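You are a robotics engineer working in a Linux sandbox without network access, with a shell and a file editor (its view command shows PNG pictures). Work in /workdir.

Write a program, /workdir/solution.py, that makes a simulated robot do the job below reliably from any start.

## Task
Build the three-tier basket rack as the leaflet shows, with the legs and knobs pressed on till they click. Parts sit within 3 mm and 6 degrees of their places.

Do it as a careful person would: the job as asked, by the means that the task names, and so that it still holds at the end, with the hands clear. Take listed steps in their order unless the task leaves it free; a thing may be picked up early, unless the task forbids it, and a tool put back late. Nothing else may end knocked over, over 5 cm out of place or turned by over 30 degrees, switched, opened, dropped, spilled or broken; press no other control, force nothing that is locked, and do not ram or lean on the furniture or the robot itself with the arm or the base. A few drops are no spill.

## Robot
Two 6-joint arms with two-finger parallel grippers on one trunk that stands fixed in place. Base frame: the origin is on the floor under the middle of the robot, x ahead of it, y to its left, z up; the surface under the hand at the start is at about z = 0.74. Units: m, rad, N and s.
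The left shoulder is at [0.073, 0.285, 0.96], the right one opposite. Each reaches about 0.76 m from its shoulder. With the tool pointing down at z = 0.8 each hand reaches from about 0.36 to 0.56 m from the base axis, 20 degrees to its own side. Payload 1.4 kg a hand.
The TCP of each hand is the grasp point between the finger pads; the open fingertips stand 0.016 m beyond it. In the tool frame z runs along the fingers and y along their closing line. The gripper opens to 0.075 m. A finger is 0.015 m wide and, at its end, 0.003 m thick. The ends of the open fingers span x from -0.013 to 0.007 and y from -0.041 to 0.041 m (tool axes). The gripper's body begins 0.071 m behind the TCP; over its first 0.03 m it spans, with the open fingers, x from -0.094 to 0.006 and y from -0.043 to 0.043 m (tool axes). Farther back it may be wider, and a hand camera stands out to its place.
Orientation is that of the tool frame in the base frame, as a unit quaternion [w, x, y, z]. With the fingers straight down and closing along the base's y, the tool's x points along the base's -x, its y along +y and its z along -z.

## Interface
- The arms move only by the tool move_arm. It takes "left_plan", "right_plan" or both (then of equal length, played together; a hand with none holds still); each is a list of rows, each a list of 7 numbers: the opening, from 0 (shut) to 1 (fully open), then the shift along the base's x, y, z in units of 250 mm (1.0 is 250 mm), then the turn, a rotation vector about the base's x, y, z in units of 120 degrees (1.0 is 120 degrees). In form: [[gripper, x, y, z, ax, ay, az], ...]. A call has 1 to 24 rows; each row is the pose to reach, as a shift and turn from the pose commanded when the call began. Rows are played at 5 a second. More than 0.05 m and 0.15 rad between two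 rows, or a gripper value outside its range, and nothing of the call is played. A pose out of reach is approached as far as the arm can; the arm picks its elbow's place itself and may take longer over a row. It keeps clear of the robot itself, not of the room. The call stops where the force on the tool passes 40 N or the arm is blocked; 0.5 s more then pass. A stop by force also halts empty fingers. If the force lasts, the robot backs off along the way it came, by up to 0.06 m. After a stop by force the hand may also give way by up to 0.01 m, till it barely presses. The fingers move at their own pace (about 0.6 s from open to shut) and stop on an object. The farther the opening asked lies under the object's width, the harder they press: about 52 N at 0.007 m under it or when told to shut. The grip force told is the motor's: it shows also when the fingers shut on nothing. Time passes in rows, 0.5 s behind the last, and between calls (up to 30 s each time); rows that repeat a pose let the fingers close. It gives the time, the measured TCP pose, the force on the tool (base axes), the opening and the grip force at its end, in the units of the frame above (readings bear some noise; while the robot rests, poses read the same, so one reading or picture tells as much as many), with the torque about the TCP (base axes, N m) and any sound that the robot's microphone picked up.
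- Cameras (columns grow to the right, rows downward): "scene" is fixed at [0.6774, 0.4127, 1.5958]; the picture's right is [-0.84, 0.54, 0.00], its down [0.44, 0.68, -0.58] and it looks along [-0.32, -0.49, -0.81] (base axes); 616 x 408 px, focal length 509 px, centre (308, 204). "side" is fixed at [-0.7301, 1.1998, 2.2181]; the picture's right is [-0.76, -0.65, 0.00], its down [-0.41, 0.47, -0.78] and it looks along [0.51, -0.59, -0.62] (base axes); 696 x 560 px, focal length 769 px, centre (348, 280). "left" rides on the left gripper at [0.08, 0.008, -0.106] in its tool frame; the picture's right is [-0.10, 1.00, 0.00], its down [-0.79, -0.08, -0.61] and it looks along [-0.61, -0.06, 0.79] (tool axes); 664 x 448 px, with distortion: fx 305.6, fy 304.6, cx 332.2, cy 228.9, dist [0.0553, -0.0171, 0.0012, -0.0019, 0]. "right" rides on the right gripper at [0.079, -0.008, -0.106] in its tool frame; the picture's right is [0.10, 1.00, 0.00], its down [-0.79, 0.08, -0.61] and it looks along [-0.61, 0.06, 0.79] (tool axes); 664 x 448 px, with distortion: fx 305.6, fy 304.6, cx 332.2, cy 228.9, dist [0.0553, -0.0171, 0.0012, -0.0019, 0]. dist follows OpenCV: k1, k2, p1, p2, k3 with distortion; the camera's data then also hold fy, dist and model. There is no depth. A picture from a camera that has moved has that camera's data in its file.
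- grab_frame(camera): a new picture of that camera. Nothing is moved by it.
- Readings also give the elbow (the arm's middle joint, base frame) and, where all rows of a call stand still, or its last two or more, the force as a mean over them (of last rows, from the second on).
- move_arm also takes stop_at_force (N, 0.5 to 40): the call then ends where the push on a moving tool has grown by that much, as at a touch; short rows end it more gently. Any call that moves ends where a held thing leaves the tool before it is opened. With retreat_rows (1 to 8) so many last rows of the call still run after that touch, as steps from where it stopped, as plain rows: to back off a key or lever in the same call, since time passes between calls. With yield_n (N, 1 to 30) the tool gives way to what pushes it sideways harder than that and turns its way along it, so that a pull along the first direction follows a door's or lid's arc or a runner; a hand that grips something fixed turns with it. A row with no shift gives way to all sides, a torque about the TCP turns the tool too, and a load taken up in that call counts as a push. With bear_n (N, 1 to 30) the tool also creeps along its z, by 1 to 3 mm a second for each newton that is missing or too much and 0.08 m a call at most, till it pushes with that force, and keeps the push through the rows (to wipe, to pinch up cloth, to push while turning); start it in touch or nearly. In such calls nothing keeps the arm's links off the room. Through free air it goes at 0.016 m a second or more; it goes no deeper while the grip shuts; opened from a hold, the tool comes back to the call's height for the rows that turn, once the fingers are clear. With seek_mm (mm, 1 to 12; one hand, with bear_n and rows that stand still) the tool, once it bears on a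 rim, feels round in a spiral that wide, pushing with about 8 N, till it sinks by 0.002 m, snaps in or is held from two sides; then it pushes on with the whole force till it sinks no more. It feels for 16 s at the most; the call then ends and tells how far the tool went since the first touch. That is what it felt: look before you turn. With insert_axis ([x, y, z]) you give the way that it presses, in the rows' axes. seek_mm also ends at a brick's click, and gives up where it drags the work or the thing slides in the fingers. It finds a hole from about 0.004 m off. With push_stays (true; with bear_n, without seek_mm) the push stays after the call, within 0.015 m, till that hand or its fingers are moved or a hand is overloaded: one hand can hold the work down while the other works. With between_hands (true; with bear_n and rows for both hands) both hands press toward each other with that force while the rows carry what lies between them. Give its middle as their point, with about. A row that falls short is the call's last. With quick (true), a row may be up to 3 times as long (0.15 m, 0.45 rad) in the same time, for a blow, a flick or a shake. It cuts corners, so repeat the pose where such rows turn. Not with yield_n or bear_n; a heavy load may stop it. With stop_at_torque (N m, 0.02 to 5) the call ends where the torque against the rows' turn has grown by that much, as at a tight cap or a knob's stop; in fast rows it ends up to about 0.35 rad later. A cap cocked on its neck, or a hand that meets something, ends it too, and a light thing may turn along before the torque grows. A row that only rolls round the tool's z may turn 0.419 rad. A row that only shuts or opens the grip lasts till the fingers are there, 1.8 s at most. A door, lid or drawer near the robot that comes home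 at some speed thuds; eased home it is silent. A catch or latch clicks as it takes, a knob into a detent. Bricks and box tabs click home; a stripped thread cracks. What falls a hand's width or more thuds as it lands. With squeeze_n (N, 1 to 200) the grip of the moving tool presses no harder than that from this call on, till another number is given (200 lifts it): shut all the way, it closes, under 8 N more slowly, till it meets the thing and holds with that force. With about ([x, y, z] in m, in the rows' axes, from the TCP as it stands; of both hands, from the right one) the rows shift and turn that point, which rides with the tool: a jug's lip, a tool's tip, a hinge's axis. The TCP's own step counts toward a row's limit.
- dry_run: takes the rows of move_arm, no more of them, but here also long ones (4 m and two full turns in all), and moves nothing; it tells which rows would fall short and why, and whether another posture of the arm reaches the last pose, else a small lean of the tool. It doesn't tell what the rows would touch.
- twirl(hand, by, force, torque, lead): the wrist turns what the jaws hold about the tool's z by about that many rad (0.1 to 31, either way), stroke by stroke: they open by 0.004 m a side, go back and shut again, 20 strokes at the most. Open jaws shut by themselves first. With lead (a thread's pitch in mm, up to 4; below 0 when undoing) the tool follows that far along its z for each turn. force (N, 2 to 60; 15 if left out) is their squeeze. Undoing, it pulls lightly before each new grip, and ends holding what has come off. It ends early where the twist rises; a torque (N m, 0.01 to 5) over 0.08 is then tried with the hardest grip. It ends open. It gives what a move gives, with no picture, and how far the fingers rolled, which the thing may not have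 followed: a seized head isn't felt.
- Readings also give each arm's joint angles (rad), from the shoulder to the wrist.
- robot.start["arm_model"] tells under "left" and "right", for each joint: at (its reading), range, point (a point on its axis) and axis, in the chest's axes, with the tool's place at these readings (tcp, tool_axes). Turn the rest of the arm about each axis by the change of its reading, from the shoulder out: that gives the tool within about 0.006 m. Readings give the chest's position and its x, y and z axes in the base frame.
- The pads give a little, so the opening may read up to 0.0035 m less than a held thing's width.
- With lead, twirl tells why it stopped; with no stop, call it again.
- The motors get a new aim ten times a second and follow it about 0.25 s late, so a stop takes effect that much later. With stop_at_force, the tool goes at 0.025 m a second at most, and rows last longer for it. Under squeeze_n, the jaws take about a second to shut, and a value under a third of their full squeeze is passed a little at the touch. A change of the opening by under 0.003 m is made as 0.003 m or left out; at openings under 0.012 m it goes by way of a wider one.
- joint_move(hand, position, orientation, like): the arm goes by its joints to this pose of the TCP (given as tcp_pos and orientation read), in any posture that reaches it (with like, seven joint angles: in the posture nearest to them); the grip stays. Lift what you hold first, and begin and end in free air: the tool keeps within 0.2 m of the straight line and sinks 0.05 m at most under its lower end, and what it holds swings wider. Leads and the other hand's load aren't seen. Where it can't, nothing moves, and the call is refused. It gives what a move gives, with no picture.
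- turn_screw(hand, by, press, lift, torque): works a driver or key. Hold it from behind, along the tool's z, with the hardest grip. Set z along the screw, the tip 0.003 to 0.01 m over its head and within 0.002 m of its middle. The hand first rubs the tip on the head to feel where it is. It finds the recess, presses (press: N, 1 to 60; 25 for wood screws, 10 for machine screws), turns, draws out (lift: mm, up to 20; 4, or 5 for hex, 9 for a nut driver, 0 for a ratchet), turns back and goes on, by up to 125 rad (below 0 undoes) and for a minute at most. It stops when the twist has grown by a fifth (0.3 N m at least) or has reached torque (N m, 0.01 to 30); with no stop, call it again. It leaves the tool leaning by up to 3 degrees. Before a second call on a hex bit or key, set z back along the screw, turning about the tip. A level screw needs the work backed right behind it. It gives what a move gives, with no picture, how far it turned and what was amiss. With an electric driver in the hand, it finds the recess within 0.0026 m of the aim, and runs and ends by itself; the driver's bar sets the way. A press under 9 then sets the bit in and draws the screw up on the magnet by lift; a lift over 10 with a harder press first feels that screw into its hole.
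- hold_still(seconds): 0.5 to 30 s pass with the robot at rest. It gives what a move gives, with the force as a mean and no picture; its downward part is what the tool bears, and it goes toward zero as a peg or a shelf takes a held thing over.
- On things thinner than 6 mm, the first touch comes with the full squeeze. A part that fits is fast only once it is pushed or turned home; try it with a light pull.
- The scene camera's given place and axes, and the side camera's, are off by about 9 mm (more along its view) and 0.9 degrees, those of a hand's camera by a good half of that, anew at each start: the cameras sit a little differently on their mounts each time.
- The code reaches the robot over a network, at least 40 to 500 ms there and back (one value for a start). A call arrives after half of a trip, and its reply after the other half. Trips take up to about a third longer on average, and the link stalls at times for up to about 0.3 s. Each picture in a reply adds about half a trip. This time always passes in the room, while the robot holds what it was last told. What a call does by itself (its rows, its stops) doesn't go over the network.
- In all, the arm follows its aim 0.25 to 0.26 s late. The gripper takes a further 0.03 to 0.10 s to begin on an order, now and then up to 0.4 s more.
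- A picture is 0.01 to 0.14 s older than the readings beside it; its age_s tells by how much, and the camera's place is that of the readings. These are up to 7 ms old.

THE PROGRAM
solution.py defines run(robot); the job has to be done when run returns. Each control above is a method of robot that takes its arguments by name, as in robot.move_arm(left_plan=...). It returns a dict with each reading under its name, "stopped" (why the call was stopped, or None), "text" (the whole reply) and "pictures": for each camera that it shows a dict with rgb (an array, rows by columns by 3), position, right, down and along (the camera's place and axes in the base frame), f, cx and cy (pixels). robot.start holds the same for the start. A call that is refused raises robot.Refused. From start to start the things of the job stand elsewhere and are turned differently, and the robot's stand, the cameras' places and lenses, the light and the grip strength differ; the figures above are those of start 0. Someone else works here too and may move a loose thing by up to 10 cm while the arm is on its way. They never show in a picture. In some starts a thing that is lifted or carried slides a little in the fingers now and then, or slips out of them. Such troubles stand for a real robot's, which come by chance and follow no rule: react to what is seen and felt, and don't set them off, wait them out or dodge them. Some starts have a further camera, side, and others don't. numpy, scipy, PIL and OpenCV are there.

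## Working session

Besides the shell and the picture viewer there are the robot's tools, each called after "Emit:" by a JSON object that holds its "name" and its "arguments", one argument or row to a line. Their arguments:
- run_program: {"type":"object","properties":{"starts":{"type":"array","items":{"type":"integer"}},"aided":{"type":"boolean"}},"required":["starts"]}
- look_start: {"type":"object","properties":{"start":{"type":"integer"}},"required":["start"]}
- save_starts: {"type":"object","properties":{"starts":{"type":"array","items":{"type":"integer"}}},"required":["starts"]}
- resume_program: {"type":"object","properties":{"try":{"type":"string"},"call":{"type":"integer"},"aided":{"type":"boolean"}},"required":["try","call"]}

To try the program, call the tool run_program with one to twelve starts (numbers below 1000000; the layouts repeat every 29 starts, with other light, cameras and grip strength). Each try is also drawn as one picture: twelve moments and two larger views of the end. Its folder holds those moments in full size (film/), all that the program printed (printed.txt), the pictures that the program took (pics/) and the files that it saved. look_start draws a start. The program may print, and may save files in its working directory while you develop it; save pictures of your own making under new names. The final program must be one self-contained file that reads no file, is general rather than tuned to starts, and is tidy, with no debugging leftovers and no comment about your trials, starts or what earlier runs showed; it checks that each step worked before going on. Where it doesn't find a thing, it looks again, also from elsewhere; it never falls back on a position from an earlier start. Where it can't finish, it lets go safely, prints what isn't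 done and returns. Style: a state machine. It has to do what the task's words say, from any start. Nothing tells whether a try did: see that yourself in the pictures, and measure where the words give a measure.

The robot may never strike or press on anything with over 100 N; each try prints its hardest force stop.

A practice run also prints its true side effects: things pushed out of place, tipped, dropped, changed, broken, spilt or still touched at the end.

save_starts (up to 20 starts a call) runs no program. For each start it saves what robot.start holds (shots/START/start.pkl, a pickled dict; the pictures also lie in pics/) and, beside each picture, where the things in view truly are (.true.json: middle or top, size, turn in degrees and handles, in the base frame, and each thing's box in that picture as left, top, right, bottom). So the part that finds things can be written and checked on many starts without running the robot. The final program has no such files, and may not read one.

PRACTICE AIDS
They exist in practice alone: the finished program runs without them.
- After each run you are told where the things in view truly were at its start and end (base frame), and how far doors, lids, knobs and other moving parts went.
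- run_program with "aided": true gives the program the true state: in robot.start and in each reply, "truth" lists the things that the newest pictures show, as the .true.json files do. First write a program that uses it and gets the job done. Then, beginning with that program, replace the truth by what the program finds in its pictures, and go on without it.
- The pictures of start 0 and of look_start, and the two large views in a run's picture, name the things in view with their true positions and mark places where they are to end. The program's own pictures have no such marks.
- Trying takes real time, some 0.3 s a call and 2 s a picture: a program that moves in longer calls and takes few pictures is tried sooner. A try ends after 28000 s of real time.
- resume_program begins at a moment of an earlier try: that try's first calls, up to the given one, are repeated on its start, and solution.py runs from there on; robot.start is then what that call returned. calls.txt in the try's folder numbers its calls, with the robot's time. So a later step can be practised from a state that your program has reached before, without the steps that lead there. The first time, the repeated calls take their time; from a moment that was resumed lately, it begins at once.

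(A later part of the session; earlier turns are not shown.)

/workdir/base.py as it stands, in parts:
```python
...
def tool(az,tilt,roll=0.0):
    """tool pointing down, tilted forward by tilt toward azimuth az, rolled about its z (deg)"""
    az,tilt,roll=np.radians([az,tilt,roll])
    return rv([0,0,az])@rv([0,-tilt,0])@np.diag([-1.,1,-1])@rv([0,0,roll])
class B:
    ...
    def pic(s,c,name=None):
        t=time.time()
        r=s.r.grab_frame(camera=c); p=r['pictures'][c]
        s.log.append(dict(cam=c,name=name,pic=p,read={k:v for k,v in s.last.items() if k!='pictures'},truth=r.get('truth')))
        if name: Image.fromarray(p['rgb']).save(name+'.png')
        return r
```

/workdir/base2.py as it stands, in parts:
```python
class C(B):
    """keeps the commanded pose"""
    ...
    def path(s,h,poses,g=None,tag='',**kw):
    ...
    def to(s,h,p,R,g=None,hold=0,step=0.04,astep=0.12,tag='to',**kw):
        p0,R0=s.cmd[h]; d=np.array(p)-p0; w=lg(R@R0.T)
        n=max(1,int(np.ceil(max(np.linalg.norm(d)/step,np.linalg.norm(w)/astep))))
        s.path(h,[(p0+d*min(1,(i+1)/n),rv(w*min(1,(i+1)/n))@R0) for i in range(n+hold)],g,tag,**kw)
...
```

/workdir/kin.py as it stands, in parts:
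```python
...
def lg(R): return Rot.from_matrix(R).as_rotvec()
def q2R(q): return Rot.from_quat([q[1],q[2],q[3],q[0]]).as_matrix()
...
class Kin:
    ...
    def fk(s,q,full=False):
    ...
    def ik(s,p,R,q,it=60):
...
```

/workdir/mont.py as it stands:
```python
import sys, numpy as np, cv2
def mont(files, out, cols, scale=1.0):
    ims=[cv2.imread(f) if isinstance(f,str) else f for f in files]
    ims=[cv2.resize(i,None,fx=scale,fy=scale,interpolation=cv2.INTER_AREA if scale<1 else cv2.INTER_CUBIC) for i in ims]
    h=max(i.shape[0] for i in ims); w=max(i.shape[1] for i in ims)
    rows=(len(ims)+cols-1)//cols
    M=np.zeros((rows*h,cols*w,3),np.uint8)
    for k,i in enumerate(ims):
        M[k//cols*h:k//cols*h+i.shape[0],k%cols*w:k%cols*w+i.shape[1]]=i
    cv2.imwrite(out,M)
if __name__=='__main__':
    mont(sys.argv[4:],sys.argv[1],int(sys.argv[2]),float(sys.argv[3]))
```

```bash
cd /workdir; ls -la --time-style=full-iso runs/*/printed.txt; cat runs/*_start1/printed.txt | sed 's/qc \[[^]]*\]//' | cut -c1-150
```

```text
-rw-r--r-- 1 agent agent 9387 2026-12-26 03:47:23.518139447 +0000 runs/003_start0/printed.txt
-rw-r--r-- 1 agent agent 6462 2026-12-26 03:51:03.187645464 +0000 runs/004_start1/printed.txt
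-rw-r--r-- 1 agent agent 6488 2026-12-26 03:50:56.574046738 +0000 runs/004_start2/printed.txt
-rw-r--r-- 1 agent agent 6470 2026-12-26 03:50:56.794906125 +0000 runs/004_start3/printed.txt
-rw-r--r-- 1 agent agent 6467 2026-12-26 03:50:55.282255085 +0000 runs/004_start4/printed.txt
left to t 2.5  q-qc mrad [ 2.1  5.8  7.1  6.9 12.8  8.2] dp [-3.4  0.5 -2.9] None [-0.6, -0.3, -0.3]
right still t 3.7  q-qc mrad [-1.5 -0.4  1.2 -0.5 -1.4 -1.6] dp [0.  0.2 0. ] None [0.6, -0.2, -0.4]
right to t 6.2  q-qc mrad [-3.1 -4.8  5.4  3.9 -8.8 -1.1] dp [-1.7 -0.4 -0.2] None [1.9, -0.6, 1.3]
right jm t 7.4  q-qc mrad [ 1.4 11.8 -7.3  4.9  5.3  4.6] dp [ 0.8  0.1 -2. ] None [7.0, 2.2, 1.1]
right step t 8.5  q-qc mrad [-2.6  7.8 -7.3 -0.1 -2.7 -3.4] dp [ 2.  -0.  -0.4] None [-0.6, -0.7, -0.8]
right step t 9.6  q-qc mrad [-1.6  3.8 -8.3 -4.1 -3.7 -7.4] dp [3.4 0.6 1.8] None [2.9, -0.5, 1.2]
right step t 10.7  q-qc mrad [ -5.6  -0.2  -1.3 -11.1  -5.7 -12.4] dp [ 3.4 -0.1  1.8] None [1.1, -0.9, 1.2]
right step t 11.8  q-qc mrad [ -4.6  -4.2  -4.3 -10.1  -8.7  -6.4] dp [3.9 0.5 3.6] None [1.9, 0.7, 0.1]
right step t 13.0  q-qc mrad [-4.6 -8.2 -6.3 -9.1 -7.7 -8.4] dp [4.3 0.9 5. ] None [1.3, 0.1, 0.8]
right step t 14.1  q-qc mrad [-3.6 -9.2 -8.3 -8.1 -3.7 -6.4] dp [5.1 0.9 6. ] None [0.3, 0.0, 1.4]
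right step t 15.1  q-qc mrad [ -4.6  -6.2  -3.3  -3.1  -2.7 -10.4] dp [ 2.7 -0.6  3.4] None [-4.3, -1.5, -0.4]
right step t 16.2  q-qc mrad [ -8.6  -8.2  -7.3  -7.1 -12.7 -15.4] dp [4.8 0.1 5.4] None [0.6, -0.8, 1.2]
right step t 17.4  q-qc mrad [-4.6 -4.2 -3.3  0.9 -4.7 -3.4] dp [ 1.5 -0.4  2.5] None [-0.9, 0.0, 0.2]
right step t 18.5  q-qc mrad [-1.6 -0.2  0.7  6.9 -0.7  0.6] dp [-1.4 -1.4 -0.1] None [1.4, 1.0, -1.0]
right step t 19.7  q-qc mrad [ 0.4  3.8  4.7 12.9  6.3  6.6] dp [-4.3 -1.8 -3.1] None [-1.5, 0.8, -0.9]
right step t 20.9  q-qc mrad [ 6.4  7.8  6.7  7.9 14.3 13.6] dp [-4.4 -1.  -5.1] None [0.1, 0.4, -0.8]
right step t 22.0  q-qc mrad [ 5.4  9.8 10.7  8.9  9.3  8.6] dp [-6.1 -1.2 -7.3] None [-1.7, -0.1, -3.2]
right step t 23.1  q-qc mrad [ 2.4 11.8 14.7  5.9  5.3  4.6] dp [-6.6 -1.7 -9.2] None [-0.2, 1.0, -2.3]
right step t 24.2  q-qc mrad [ 4.4 10.8 13.7  3.9  8.3 10.6] dp [-5.9 -0.6 -8.4] None [3.4, 1.3, -1.3]
right step t 25.4  q-qc mrad [ 6.4 14.8 13.7 11.9 12.3  6.6] dp [ -7.2  -1.2 -10.5] None [-1.0, 0.7, -2.5]
right step t 26.5  q-qc mrad [ 5.4  8.8 10.7  5.9 12.3  9.6] dp [-4.8 -0.8 -7.1] None [-2.3, -0.4, -1.8]
right step t 27.7  q-qc mrad [ 4.4 12.8  9.7 11.9  6.3  6.6] dp [-6.1 -0.8 -8.7] None [-4.0, -0.6, -1.9]
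right step t 28.9  q-qc mrad [ 6.4 12.8  8.7 10.9 12.3  7.6] dp [-5.3 -1.  -8.2] None [0.9, -0.7, -0.8]
right step t 30.0  q-qc mrad [ 1.4 14.8  6.7 13.9  6.3  3.6] dp [-5.6 -1.5 -9.7] None [-0.8, 0.1, -1.8]
right step t 31.1  q-qc mrad [ 5.4 13.8  9.7  3.9  9.3  8.6] dp [-4.1 -0.2 -8.8] None [-3.5, -0.1, -2.1]
right step t 32.2  q-qc mrad [ 4.4 12.8 13.7  4.9 10.3  7.6] dp [-5.  -0.4 -9.6] None [-2.0, 0.9, -1.8]
right step t 33.3  q-qc mrad [ 2.4  8.8  9.7 -3.1  2.3  1.6] dp [-2.1  0.1 -6. ] None [-0.9, -0.4, -0.4]
right step t 34.4  q-qc mrad [-0.6  4.8  5.7 -9.1 -5.7 -3.4] dp [ 0.6  0.6 -2.5] None [-0.5, -0.4, -1.7]
right step t 35.5  q-qc mrad [-0.6  0.8  1.6 -3.  -3.6 -4.4] dp [ 0.5  0.2 -0.1] None [-0.3, 0.5, -0.6]
right step t 36.6  q-qc mrad [-2.6 -3.2 -2.3 -4.1 -7.7 -8.4] dp [1.9 0.2 2.6] None [-0.8, -0.3, 0.0]
right step t 37.8  q-qc mrad [-5.6 -7.2 -6.3 -5.1 -8.7 -8.4] dp [ 3.7 -0.   5.1] None [0.8, -0.1, 0.7]
right step t 38.9  q-qc mrad [ -7.6  -8.2  -5.3  -1.1 -15.7 -10.4] dp [2.4 0.1 4.9] None [-2.3, -2.7, 0.4]
right step t 40.0  q-qc mrad [ -2.6 -12.2  -7.3  -7.1  -7.7  -6.4] dp [4.3 0.9 7.6] None [1.5, -0.3, 1.3]
right held t 45.9  q-qc mrad [ -2.6 -12.2  -6.3  -7.1  -7.7  -6.4] dp [4.2 0.9 7.1] None [0.7, -0.4, 1.3]
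right big t 47.0  q-qc mrad [ -1.9  -5.6 -15.4  -1.3   3.1  -8.5] dp [ 5.6 -0.5  6.7] None [3.0, -0.7, 1.9]
right held t 49.8  q-qc mrad [ -1.9  -5.6 -13.4  -1.3   3.1  -8.5] dp [ 5.1 -0.6  5.9] None [1.0, -0.3, 1.4]
Traceback (most recent call last):
  File "solution.py", line 112, in run
    b.path(h,[b.k[h].fk(q+A*(1-i/12)*(-1)**(i//2)) for i in range(13)],tag='dither')
    ~~~~~~^^^^^^^^^^^^^^^^^^^^^^^^^^^^^^^^^^^^^^^^^^^^^^^^^^^^^^^^^^^^^^^^^^^^^^^^^^
  File "solution.py", line 86, in path
    s.last=s.r.move_arm(**{h+'_plan':rows},**kw)
           ~~~~~~~~~~~~^^^^^^^^^^^^^^^^^^^^^^^^^
Refused: row 3 steps farther than a row can; nothing moved
```

```bash
cd /workdir; cat > e3.py <<'E'
import io,contextlib
def qpath(b,h,q1,**kw):
    q0=b.qc[h]; k=b.k[h]; n=2
    while True:
        P=[k.fk(q0+(q1-q0)*i/n) for i in range(n+1)]
        if all(np.linalg.norm(a[0]-c[0])<0.045 and np.linalg.norm(lg(a[1]@c[1].T))<0.14 for a,c in zip(P,P[1:])): break
        n+=1
    b.path(h,P[1:],**kw)
def run(robot):
    with contextlib.redirect_stdout(open('log.txt','w')): run2(robot)
    print('ok')
def run2(robot):
    b=C(robot); rng=np.random.default_rng(int(abs(robot.start['left_tcp_pos'][1])*1e4))
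    bk=[np.array(t['centre']) for t in robot.start['truth'] if t['name']=='rack basket']
    park={'left':([0.22,0.42,1.0],tool(30,10)),'right':([0.22,-0.5,1.0],tool(-40,10))}
    for h in park: b.to(h,*park[h])
    for h in ('right','left'):
        k=b.k[h]; pic=robot.start['pictures'][h]; Rt=q2R(robot.start[h+'_orientation'])
        cp=Rt.T@(pic['position']-robot.start[h+'_tcp_pos']); Rc=Rt.T@np.array([pic['right'],pic['down'],pic['along']]).T
        n=0
        while n<22:
            q=rng.uniform([-0.5,-0.2,0.5,-0.6,0.6,-2.0],[1.2,1.2,2.6,1.5,2.5,2.0])
            p,R=k.fk(q); c=p+R@cp
            if not(0.87<p[2]<1.08 and 0.25<p[0]<0.58 and -0.5<p[1]<0.28 and c[2]>0.88 and R[2,2]<-0.35): continue
            ok=False
            for t in bk:
                v=(R@Rc).T@(t-c)
                if 0.18<v[2]<0.36 and abs(v[0]/v[2])<0.5 and -0.5<v[1]/v[2]<-0.15: ok=True
            if not ok: continue
            if any(min((pp:=k.fk(b.qc[h]+(q-b.qc[h])*f))[0][2],(pp[0]+pp[1]@cp)[2])<0.86 or pp[0][0]>0.6 for f in np.linspace(0,1,12)): continue
            qpath(b,h,q,g=0.0 if n%2 else 1.0); b.pic(h); n+=1
            if n in(5,15):
                for d in (0.03,-0.03):
                    qpath(b,h,q+d); qpath(b,h,q); b.pic(h)
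        qpath(b,h,k.ik(np.array([0.33,0.2 if h=='left' else -0.2,1.0]),tool(0,10),np.array([0.2,0.1,1.7,1.2,1.57,0.2]))[0])
        b.to(h,[0.3,0.2 if h=='left' else -0.2,0.85],tool(0,0))
        for g in (1,0.75,0.5,0.27,0):
            b.to(h,*b.cmd[h],g=g,hold=2); b.pic(h)
        b.to(h,[0.3,0.2 if h=='left' else -0.2,1.0],tool(0,10),g=1)
        b.to(h,*park[h])
    b.pic('scene')
    pickle.dump(dict(log=b.log,mv=b.mv,start=robot.start),open('log.pkl','wb'))
E
cat kin.py base.py base2.py e3.py > solution.py
```

```text
(no output)
```

Emit:
{"name": "run_program", "arguments": {
  "starts": [4,7,13,20],
  "aided": true
}}

```text
start 4: the program ran to its end; ended at 210 s after 147 calls; force stops 0; side effects: none; picture: runs/005_start4/film.png
truly, at the start (base frame, m): rack basket middle [0.46, -0.1, 0.767], turned -90.0 degrees; basket divider middle [0.283, -0.438, 0.771], turned -77.0 degrees; rack basket middle [0.573, 0.165, 0.767], turned -72.0 degrees; basket divider middle [0.318, -0.43, 0.771], turned -77.0 degrees; rack basket middle [0.663, -0.413, 0.767], turned 54.0 degrees; basket divider middle [0.354, -0.422, 0.771], turned -77.0 degrees; cutlery cup middle [0.274, -0.048, 0.762], turned -44.0 degrees; cutlery cup middle [0.422, 0.048, 0.762], turned -91.0 degrees; rack leg middle [0.452, 0.322, 0.75], turned 142.0 degrees; rack leg middle [0.368, 0.026, 0.75], turned -102.0 degrees; rack leg middle [0.401, 0.23, 0.75], turned 162.0 degrees; rack leg middle [0.43, 0.132, 0.75], turned 75.0 degrees; rack leg middle [0.329, 0.049, 0.75], turned 64.0 degrees; rack leg middle [0.322, 0.116, 0.75], turned 27.0 degrees; rack leg middle [0.345, -0.123, 0.75], turned -101.0 degrees; rack leg middle [0.263, 0.201, 0.75], turned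 28.0 degrees
truly, at the end (base frame, m): rack basket middle [0.511, -0.143, 0.767], turned -91.0 degrees; basket divider middle [0.283, -0.438, 0.771], turned -77.0 degrees; rack basket middle [0.573, 0.165, 0.767], turned -72.0 degrees; basket divider middle [0.318, -0.43, 0.771], turned -77.0 degrees; rack basket middle [0.663, -0.413, 0.767], turned 54.0 degrees; basket divider middle [0.354, -0.422, 0.771], turned -77.0 degrees; cutlery cup middle [0.274, -0.048, 0.762], turned -44.0 degrees; cutlery cup middle [0.422, 0.048, 0.762], turned -91.0 degrees; rack leg middle [0.452, 0.322, 0.75], turned 142.0 degrees; rack leg middle [0.368, 0.026, 0.75], turned -102.0 degrees; rack leg middle [0.401, 0.23, 0.75], turned 162.0 degrees; rack leg middle [0.43, 0.132, 0.75], turned 75.0 degrees; rack leg middle [0.329, 0.049, 0.75], turned 64.0 degrees; rack leg middle [0.322, 0.116, 0.75], turned 27.0 degrees; rack leg middle [0.345, -0.123, 0.75], turned -101.0 degrees; rack leg middle [0.263, 0.201, 0.75], turned 28.0 degrees
ok

start 7: the program ran to its end; ended at 207 s after 144 calls; force stops 0; side effects: none; picture: runs/005_start7/film.png
truly, at the start (base frame, m): rack basket middle [0.495, -0.077, 0.767], turned -92.0 degrees; basket divider middle [0.275, -0.368, 0.771], turned -97.0 degrees; rack basket middle [0.635, 0.245, 0.767], turned -18.0 degrees; basket divider middle [0.311, -0.373, 0.771], turned -97.0 degrees; rack basket middle [0.576, -0.34, 0.767], turned -68.0 degrees; basket divider middle [0.347, -0.377, 0.771], turned -97.0 degrees; cutlery cup middle [0.495, 0.074, 0.762], turned -172.0 degrees; cutlery cup middle [0.347, -0.114, 0.762], turned -106.0 degrees; rack leg middle [0.268, 0.226, 0.75], turned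 138.0 degrees; rack leg middle [0.312, 0.325, 0.75], turned 6.0 degrees; rack leg middle [0.323, 0.104, 0.75], turned 103.0 degrees; rack leg middle [0.609, 0.001, 0.75], turned 12.0 degrees; rack leg middle [0.276, 0.038, 0.75], turned -87.0 degrees; rack leg middle [0.437, 0.163, 0.75], turned 87.0 degrees; rack leg middle [0.34, 0.216, 0.75], turned 70.0 degrees; rack leg middle [0.438, 0.336, 0.75], turned 69.0 degrees
truly, at the end (base frame, m): rack basket middle [0.495, -0.077, 0.767], turned -92.0 degrees; basket divider middle [0.275, -0.368, 0.771], turned -97.0 degrees; rack basket middle [0.635, 0.245, 0.767], turned -18.0 degrees; basket divider middle [0.311, -0.373, 0.771], turned -97.0 degrees; rack basket middle [0.576, -0.34, 0.767], turned -68.0 degrees; basket divider middle [0.347, -0.377, 0.771], turned -97.0 degrees; cutlery cup middle [0.495, 0.074, 0.762], turned -172.0 degrees; cutlery cup middle [0.347, -0.114, 0.762], turned -106.0 degrees; rack leg middle [0.268, 0.226, 0.75], turned 138.0 degrees; rack leg middle [0.312, 0.325, 0.75], turned 6.0 degrees; rack leg middle [0.323, 0.104, 0.75], turned 103.0 degrees; rack leg middle [0.609, 0.001, 0.75], turned 12.0 degrees; rack leg middle [0.276, 0.038, 0.75], turned -87.0 degrees; rack leg middle [0.437, 0.163, 0.75], turned 87.0 degrees; rack leg middle [0.34, 0.216, 0.75], turned 70.0 degrees; rack leg middle [0.438, 0.336, 0.75], turned 69.0 degrees
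ok

start 13: the program ran to its end; ended at 220 s after 145 calls; force stops 0; side effects: none; picture: runs/005_start13/film.png
truly, at the start (base frame, m): rack basket middle [0.511, -0.173, 0.767], turned -97.0 degrees; basket divider middle [0.383, -0.478, 0.771], turned -82.0 degrees; rack basket middle [0.631, 0.151, 0.767], turned -93.0 degrees; basket divider middle [0.419, -0.473, 0.771], turned -82.0 degrees; rack basket middle [0.578, -0.49, 0.767], turned 93.0 degrees; basket divider middle [0.454, -0.469, 0.771], turned -82.0 degrees; cutlery cup middle [0.665, -0.116, 0.762], turned 72.0 degrees; cutlery cup middle [0.348, -0.19, 0.762], turned 89.0 degrees; rack leg middle [0.33, -0.069, 0.75], turned 163.0 degrees; rack leg middle [0.338, 0.051, 0.75], turned -110.0 degrees; rack leg middle [0.5, 0.168, 0.75], turned 75.0 degrees; rack leg middle [0.434, 0.091, 0.75], turned -113.0 degrees; rack leg middle [0.444, -0.007, 0.75], turned -98.0 degrees; rack leg middle [0.376, -0.078, 0.75], turned 31.0 degrees; rack leg middle [0.429, 0.266, 0.75], turned -105.0 degrees; rack leg middle [0.368, 0.186, 0.75], turned -111.0 degrees
truly, at the end (base frame, m): rack basket middle [0.511, -0.173, 0.767], turned -97.0 degrees; basket divider middle [0.383, -0.478, 0.771], turned -82.0 degrees; rack basket middle [0.631, 0.151, 0.767], turned -93.0 degrees; basket divider middle [0.419, -0.473, 0.771], turned -82.0 degrees; rack basket middle [0.578, -0.49, 0.767], turned 93.0 degrees; basket divider middle [0.454, -0.469, 0.771], turned -82.0 degrees; cutlery cup middle [0.665, -0.116, 0.762], turned 72.0 degrees; cutlery cup middle [0.348, -0.19, 0.762], turned 89.0 degrees; rack leg middle [0.33, -0.069, 0.75], turned 163.0 degrees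; rack leg middle [0.338, 0.051, 0.75], turned -110.0 degrees; rack leg middle [0.5, 0.168, 0.75], turned 75.0 degrees; rack leg middle [0.434, 0.091, 0.75], turned -113.0 degrees; rack leg middle [0.444, -0.007, 0.75], turned -98.0 degrees; rack leg middle [0.376, -0.078, 0.75], turned 31.0 degrees; rack leg middle [0.429, 0.266, 0.75], turned -105.0 degrees; rack leg middle [0.368, 0.186, 0.75], turned -111.0 degrees
ok

start 20: the program ran to its end; ended at 202 s after 147 calls; force stops 0; side effects: none; picture: runs/005_start20/film.png
truly, at the start (base frame, m): rack basket middle [0.51, 0.0, 0.767], turned -90.0 degrees; basket divider middle [0.391, -0.25, 0.771], turned -113.0 degrees; rack basket middle [0.601, 0.239, 0.767], turned -74.0 degrees; basket divider middle [0.424, -0.264, 0.771], turned -113.0 degrees; rack basket middle [0.634, -0.287, 0.767], turned 92.0 degrees; basket divider middle [0.457, -0.278, 0.771], turned -113.0 degrees; cutlery cup middle [0.367, -0.001, 0.762], turned 15.0 degrees; cutlery cup middle [0.393, 0.153, 0.762], turned 32.0 degrees; rack leg middle [0.328, 0.304, 0.75], turned 164.0 degrees; rack leg middle [0.382, 0.495, 0.75], turned -125.0 degrees; rack leg middle [0.477, 0.437, 0.75], turned -61.0 degrees; rack leg middle [0.354, 0.241, 0.75], turned -19.0 degrees; rack leg middle [0.462, 0.175, 0.75], turned 82.0 degrees; rack leg middle [0.683, 0.06, 0.75], turned 57.0 degrees; rack leg middle [0.652, -0.022, 0.75], turned -130.0 degrees; rack leg middle [0.373, 0.379, 0.75], turned -47.0 degrees
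truly, at the end (base frame, m): rack basket middle [0.51, 0.0, 0.767], turned -90.0 degrees; basket divider middle [0.391, -0.25, 0.771], turned -113.0 degrees; rack basket middle [0.601, 0.239, 0.767], turned -74.0 degrees; basket divider middle [0.424, -0.264, 0.771], turned -113.0 degrees; rack basket middle [0.634, -0.287, 0.767], turned 92.0 degrees; basket divider middle [0.457, -0.278, 0.771], turned -113.0 degrees; cutlery cup middle [0.367, -0.001, 0.762], turned 15.0 degrees; cutlery cup middle [0.393, 0.153, 0.762], turned 32.0 degrees; rack leg middle [0.328, 0.304, 0.75], turned 164.0 degrees; rack leg middle [0.382, 0.495, 0.75], turned -125.0 degrees; rack leg middle [0.477, 0.437, 0.75], turned -61.0 degrees; rack leg middle [0.354, 0.241, 0.75], turned -19.0 degrees; rack leg middle [0.462, 0.175, 0.75], turned 82.0 degrees; rack leg middle [0.683, 0.06, 0.75], turned 57.0 degrees; rack leg middle [0.652, -0.022, 0.75], turned -130.0 degrees; rack leg middle [0.373, 0.379, 0.75], turned -47.0 degrees
ok
```

```bash
cd /workdir; python3 - <<'E'
import pickle,cv2,numpy as np
from mont import mont
L=pickle.load(open('runs/005_start7/log.pkl','rb'))['log']
print(len(L))
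for i in list(range(26,31))+list(range(57,62)): print(i,L[i]['cam'],L[i]['read'][L[i]['cam']+'_grip_width'])
def e(i,s=2.4,box=(60,170,620,448)):
    im=L[i]['pic']['rgb'][box[1]:box[3],box[0]:box[2],::-1].astype(float)
    im=(np.clip(im/110,0,1)**0.7*255).astype(np.uint8)
    return cv2.resize(im,None,fx=s,fy=s,interpolation=cv2.INTER_CUBIC)
mont([e(26),e(28),e(30)],'tmp/a.png',1)
E
```

```text
63
26 right 0.0751
27 right 0.0559
28 right 0.0381
29 right 0.02
30 right 0.0
57 left 0.0751
58 left 0.0559
59 left 0.0381
60 left 0.02
61 left 0.0
```

View /workdir/tmp/a.png

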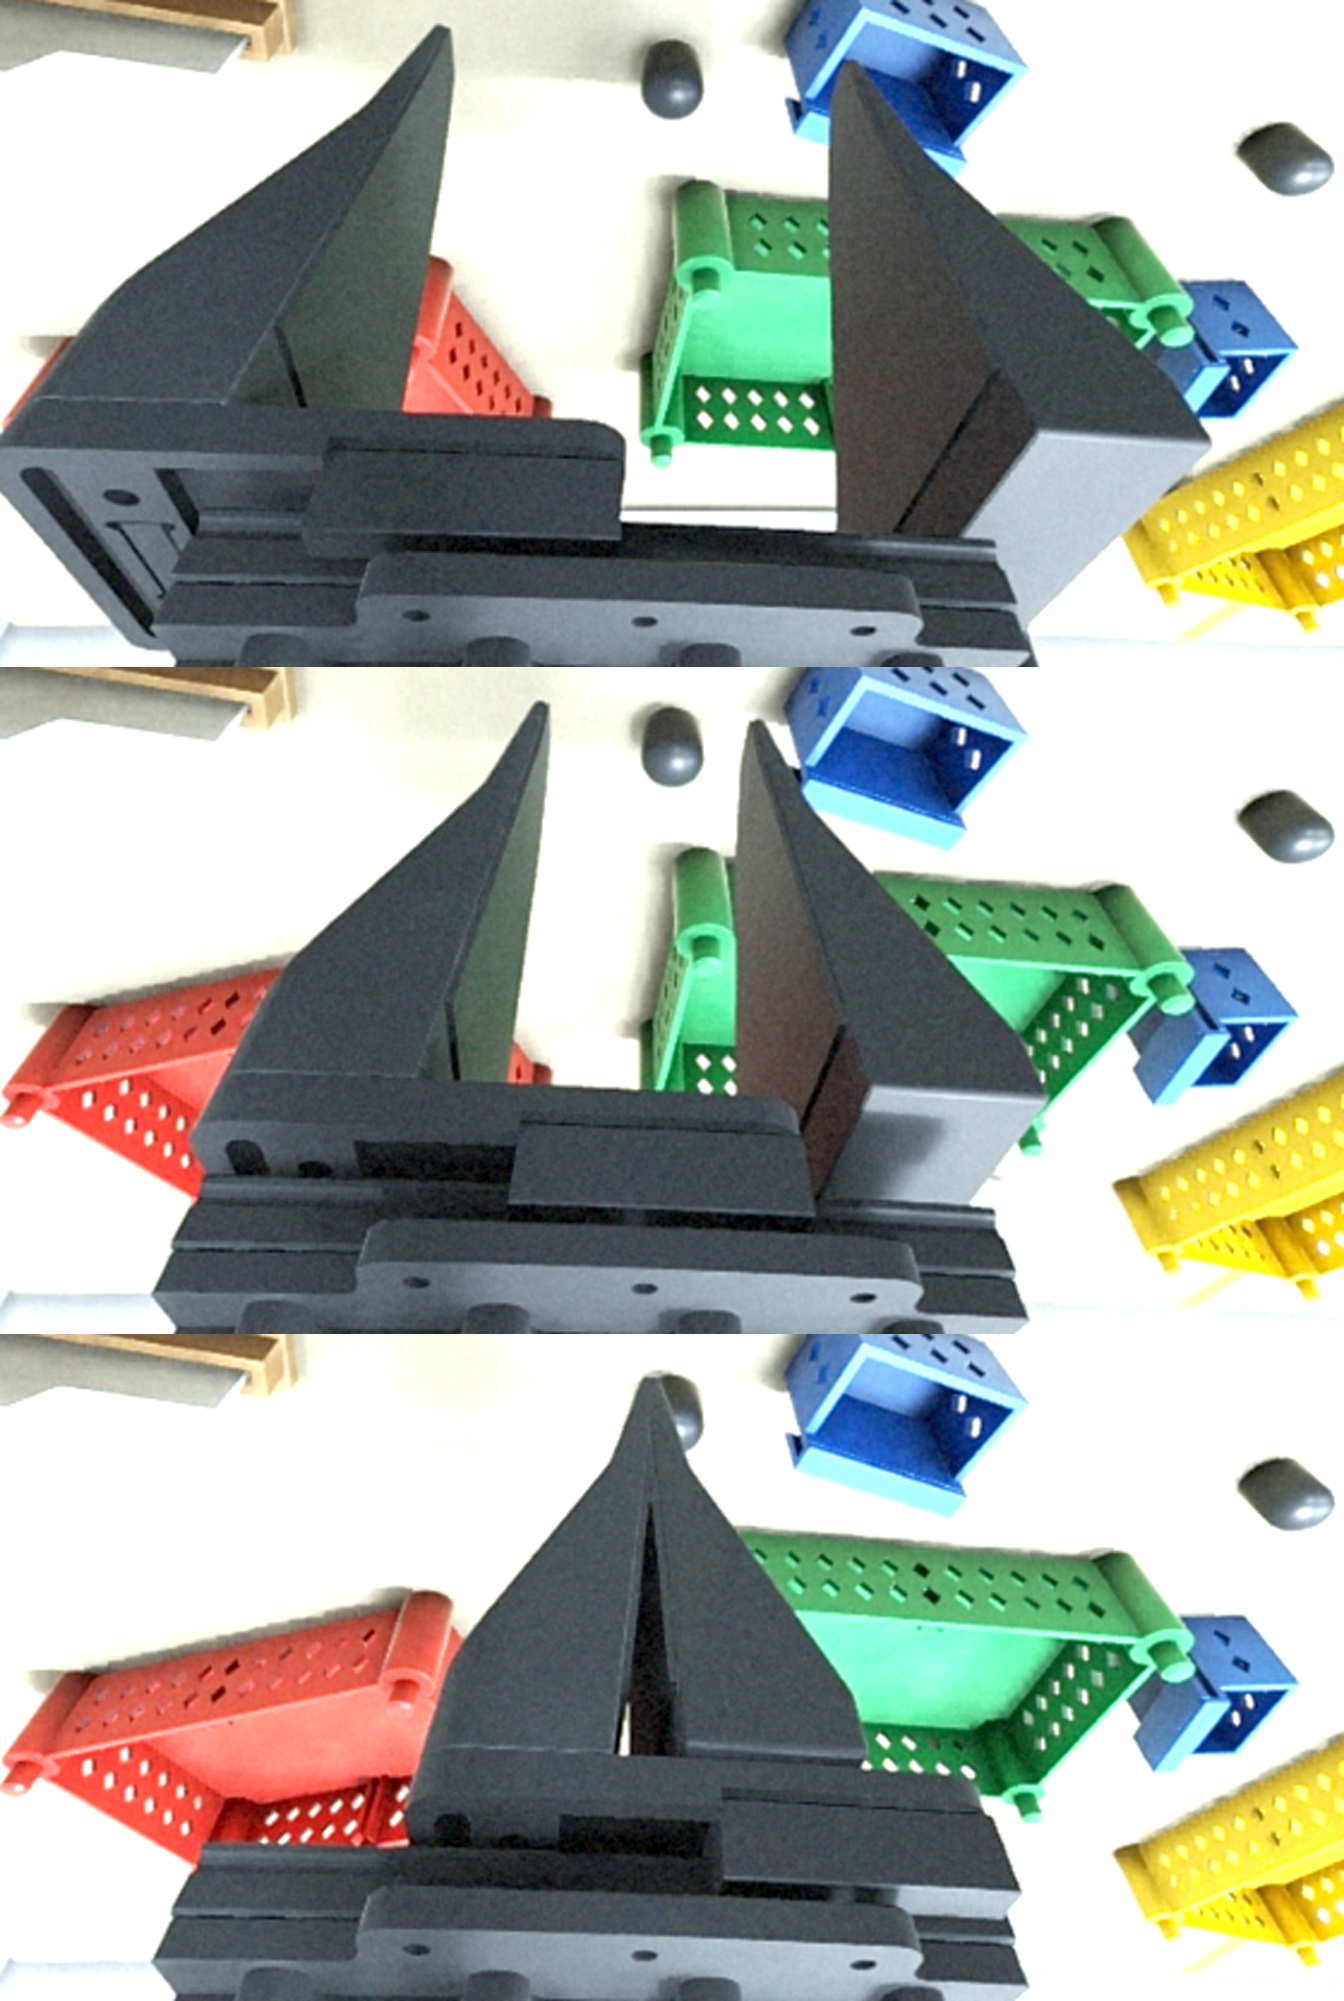

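```bash
mkdir -p /workdir/src; cd /workdir; cat > tri.py <<'E'
import pickle,cv2,numpy as np
from kin import *
np.set_printoptions(precision=4,suppress=True,linewidth=160)
L=pickle.load(open('runs/005_start7/log.pkl','rb'))['log']
e=L[26]; p=e['pic']; Rt=q2R(e['read']['right_orientation']); c=Rt.T@(p['position']-e['read']['right_tcp_pos']); Rc=Rt.T@np.array([p['right'],p['down'],p['along']]).T
K=np.array([[p['f'],0,p['cx']],[0,p['fy'],p['cy']],[0,0,1]])
def ray(u):
    u=(np.array(u,float)+0.5)/2.4+[60,170]
    x=cv2.undistortPoints(u.reshape(1,1,2),K,p['dist']).ravel(); d=Rc@np.r_[x,1]; return d/np.linalg.norm(d)
def tri(side,obs):
    A=np.zeros((3,3));b=np.zeros(3)
    for w,u in obs:
        d=ray(u); M=np.eye(3)-np.outer(d,d); A+=M; b+=M@(c-[0,side*w/2,0])
    return np.linalg.solve(A,b)*1000
print(c)
print('tipL',tri(-1,[(.0751,(432,28)),(.0381,(532,38)),(0,(640,46))]))
print('tipR',tri(1,[(.0751,(856,64)),(.0381,(762,54)),(0,(664,46))]))
print('kinkL',tri(-1,[(.0751,(358,113)),(.0381,(485,118)),(0,(608,124))]))
print('kinkR',tri(1,[(.0751,(935,160)),(.0381,(810,148)),(0,(695,136))]))
print('baseoutL',tri(-1,[(.0751,(35,400)),(.0381,(230,403)),(0,(425,411))]))
print('baseinL',tri(-1,[(.0751,(232,402)),(.0381,(420,411)),(0,(615,419))]))
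print('baseoutR',tri(1,[(.0751,(1210,442)),(.0381,(1045,431)),(0,(865,423))]))
print('baseinR',tri(1,[(.0751,(1038,432)),(.0381,(868,421)),(0,(690,421))]))
print('groove front R',tri(1,[(.0751,(1002,372)),(.0381,(843,361))]))
print('slider corner',tri(-1,[(.0751,(622,440)),(.0381,(795,445)),(0,(975,455))]))
print('slider outer',tri(-1,[(.0751,(-3,445)),(.0381,(192,468)),(0,(408,470))]))
E
python3 tri.py
cat > e4.py <<'E'
def run(robot):
    with contextlib.redirect_stdout(open('log.txt','w')): run2(robot)
    print('ok')
def run2(robot):
    b=C(robot)
    b.to('left',[0.3,0.3,1.0],tool(0,20)); b.to('right',[0.3,-0.3,1.0],tool(0,20))
    b.to('left',[0.36,0.13,1.06],tool(-65,55),g=1)
    for az,t in ((0,20),(-25,15),(65,20),(110,20),(-80,10)):
        b.to('right',[0.40,-0.10,0.93],tool(az,t),g=0.3); b.pic('left'); b.pic('scene')
    b.to('right',[0.40,-0.10,0.93],tool(25,15),g=1); b.pic('left'); b.pic('scene')
    b.to('right',[0.42,-0.02,1.0],tool(25,25),g=0); b.pic('left'); b.pic('scene')
    pickle.dump(dict(log=b.log,mv=b.mv,start=robot.start),open('log.pkl','wb'))
E
(cat kin.py base.py base2.py; sed -n '1,8p' e3.py; cat e4.py) > solution.py
```

```text
[ 0.0795 -0.007  -0.1059]
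tipL [10.7662 -2.9113 11.5993]
tipR [ 8.2821  2.0455 16.448 ]
kinkL [ 11.1148  -7.309  -14.6336]
kinkR [ 11.9935   5.5924 -16.9802]
baseoutL [  7.6353 -24.0329 -61.8525]
baseinL [ 10.4805  -4.3842 -63.4459]
baseoutR [ 10.4503  22.3546 -61.9202]
baseinR [  9.8998   3.6505 -62.0521]
groove front R [ 10.3264   2.4442 -54.592 ]
slider corner [  8.1105  34.1558 -63.9344]
slider outer [  7.64   -24.2137 -67.7892]
```

Emit:
{"name": "run_program", "arguments": {
  "starts": [7],
  "aided": true
}}

```text
start 7: the program ran to its end; ended at 21 s after 25 calls; force stops 0; side effects: none; picture: runs/006_start7/film.png
truly, at the start (base frame, m): rack basket middle [0.495, -0.077, 0.767], turned -92.0 degrees; basket divider middle [0.275, -0.368, 0.771], turned -97.0 degrees; rack basket middle [0.635, 0.245, 0.767], turned -18.0 degrees; basket divider middle [0.311, -0.373, 0.771], turned -97.0 degrees; rack basket middle [0.576, -0.34, 0.767], turned -68.0 degrees; basket divider middle [0.347, -0.377, 0.771], turned -97.0 degrees; cutlery cup middle [0.495, 0.074, 0.762], turned -172.0 degrees; cutlery cup middle [0.347, -0.114, 0.762], turned -106.0 degrees; rack leg middle [0.268, 0.226, 0.75], turned 138.0 degrees; rack leg middle [0.312, 0.325, 0.75], turned 6.0 degrees; rack leg middle [0.323, 0.104, 0.75], turned 103.0 degrees; rack leg middle [0.609, 0.001, 0.75], turned 12.0 degrees; rack leg middle [0.276, 0.038, 0.75], turned -87.0 degrees; rack leg middle [0.437, 0.163, 0.75], turned 87.0 degrees; rack leg middle [0.34, 0.216, 0.75], turned 70.0 degrees; rack leg middle [0.438, 0.336, 0.75], turned 69.0 degrees
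truly, at the end (base frame, m): rack basket middle [0.495, -0.077, 0.767], turned -92.0 degrees; basket divider middle [0.275, -0.368, 0.771], turned -97.0 degrees; rack basket middle [0.635, 0.245, 0.767], turned -18.0 degrees; basket divider middle [0.311, -0.373, 0.771], turned -97.0 degrees; rack basket middle [0.576, -0.34, 0.767], turned -68.0 degrees; basket divider middle [0.347, -0.377, 0.771], turned -97.0 degrees; cutlery cup middle [0.495, 0.074, 0.762], turned -172.0 degrees; cutlery cup middle [0.347, -0.114, 0.762], turned -106.0 degrees; rack leg middle [0.268, 0.226, 0.75], turned 138.0 degrees; rack leg middle [0.312, 0.325, 0.75], turned 6.0 degrees; rack leg middle [0.323, 0.104, 0.75], turned 103.0 degrees; rack leg middle [0.609, 0.001, 0.75], turned 12.0 degrees; rack leg middle [0.276, 0.038, 0.75], turned -87.0 degrees; rack leg middle [0.437, 0.163, 0.75], turned 87.0 degrees; rack leg middle [0.34, 0.216, 0.75], turned 70.0 degrees; rack leg middle [0.438, 0.336, 0.75], turned 69.0 degrees
ok
```

```bash
cd /workdir; cut -c1-170 runs/006_start7/log.txt; python3 - <<'E'
import pickle,cv2,numpy as np
from mont import mont
L=pickle.load(open('runs/006_start7/log.pkl','rb'))['log']
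g=lambda e:((e['pic']['rgb'][...,::-1]/255.)**0.6*255).astype(np.uint8)
mont([g(L[i])[::-1,::-1] for i in (0,2,4,6,8,12)]+[g(L[i]) for i in (1,5,11)],'tmp/a.png',3)
E
```

```text
left to t 1.4 qc [-0.0003 -0.2748  1.9801  1.0873  1.5707 -0.0003] q-qc mrad [  0.3   9.8  -6.1   5.7 -11.7  -4.7] dp [ 0.6 -1.8 -0.8] None [1.3, 1.2, 0.7]
right to t 2.8 qc [ 0.0005 -0.2748  1.9798  1.0876  1.5711  0.0004] q-qc mrad [-19.5  10.8  -5.8   5.4   4.9 -17.4] dp [ 0.4 -6.2 -1. ] None [3.7, 0.4, 3.5]
left to t 5.6 qc [ 0.2675 -0.2233  1.9223  0.6966  0.8963 -0.5942] q-qc mrad [-10.5  -8.7  11.7  13.4   7.7   1.2] dp [-2.7  5.5 -3.9] None [-4.2, 0.2, -4.3]
right to t 7.4 qc [0.5526 0.3466 1.609  0.8856 1.7514 0.5252] q-qc mrad [  2.4 -13.6   9.   22.4  -9.4   1.8] dp [-7.8 -2.1  1.2] None [-5.7, -5.4, -2.7]
right to t 9.1 qc [0.5331 0.438  1.468  1.0851 1.7859 0.9531] q-qc mrad [  4.9 -14.   17.  -17.1  -8.9  -9.1] dp [-1.6  2.5  1. ] None [-6.3, -2.1, -2.4]
right to t 12.8 qc [ 0.5089  0.3526  1.5996  0.9026  1.3693 -0.5963] q-qc mrad [ 4.1 10.4 -0.6 -8.6  9.7  4.3] dp [ 1.5  1.2 -3.5] None [0.0, 1.4, -0.6]
right to t 15.2 qc [ 0.4931  0.4584  1.438   1.193   1.2257 -1.4177] q-qc mrad [ 0.9 -8.4  7.  -6.   8.3  3.7] dp [-0.3 -0.7  1. ] None [-8.1, -2.5, -2.8]
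right to t 18.0 qc [ 0.5825  0.1332  1.8602  1.2167  1.7294 -2.0595] q-qc mrad [ -83.5  362.8 -485.2  144.3 -476.4    8.5] dp [-0.2  2.3  1.7] None [-3.5, -2.2, -2.0]
right to t 19.6 qc [0.5321 0.4063 1.5201 0.9546 1.5957 0.0925] q-qc mrad [  -29.1    89.7  -145.1   406.4  -337.7 -2143.5] dp [-0.4  3.2  1.7] None [-3.4, -1.4, -0.7]
right to t 21.1 qc [0.6771 0.506  1.1225 1.0879 1.6719 0.2189] q-qc mrad [  -21.1    91.   -171.5   378.1  -388.9 -2120.9] dp [-2.2  5.1  2.1] None [-7.4, -5.5, -4.1]
```

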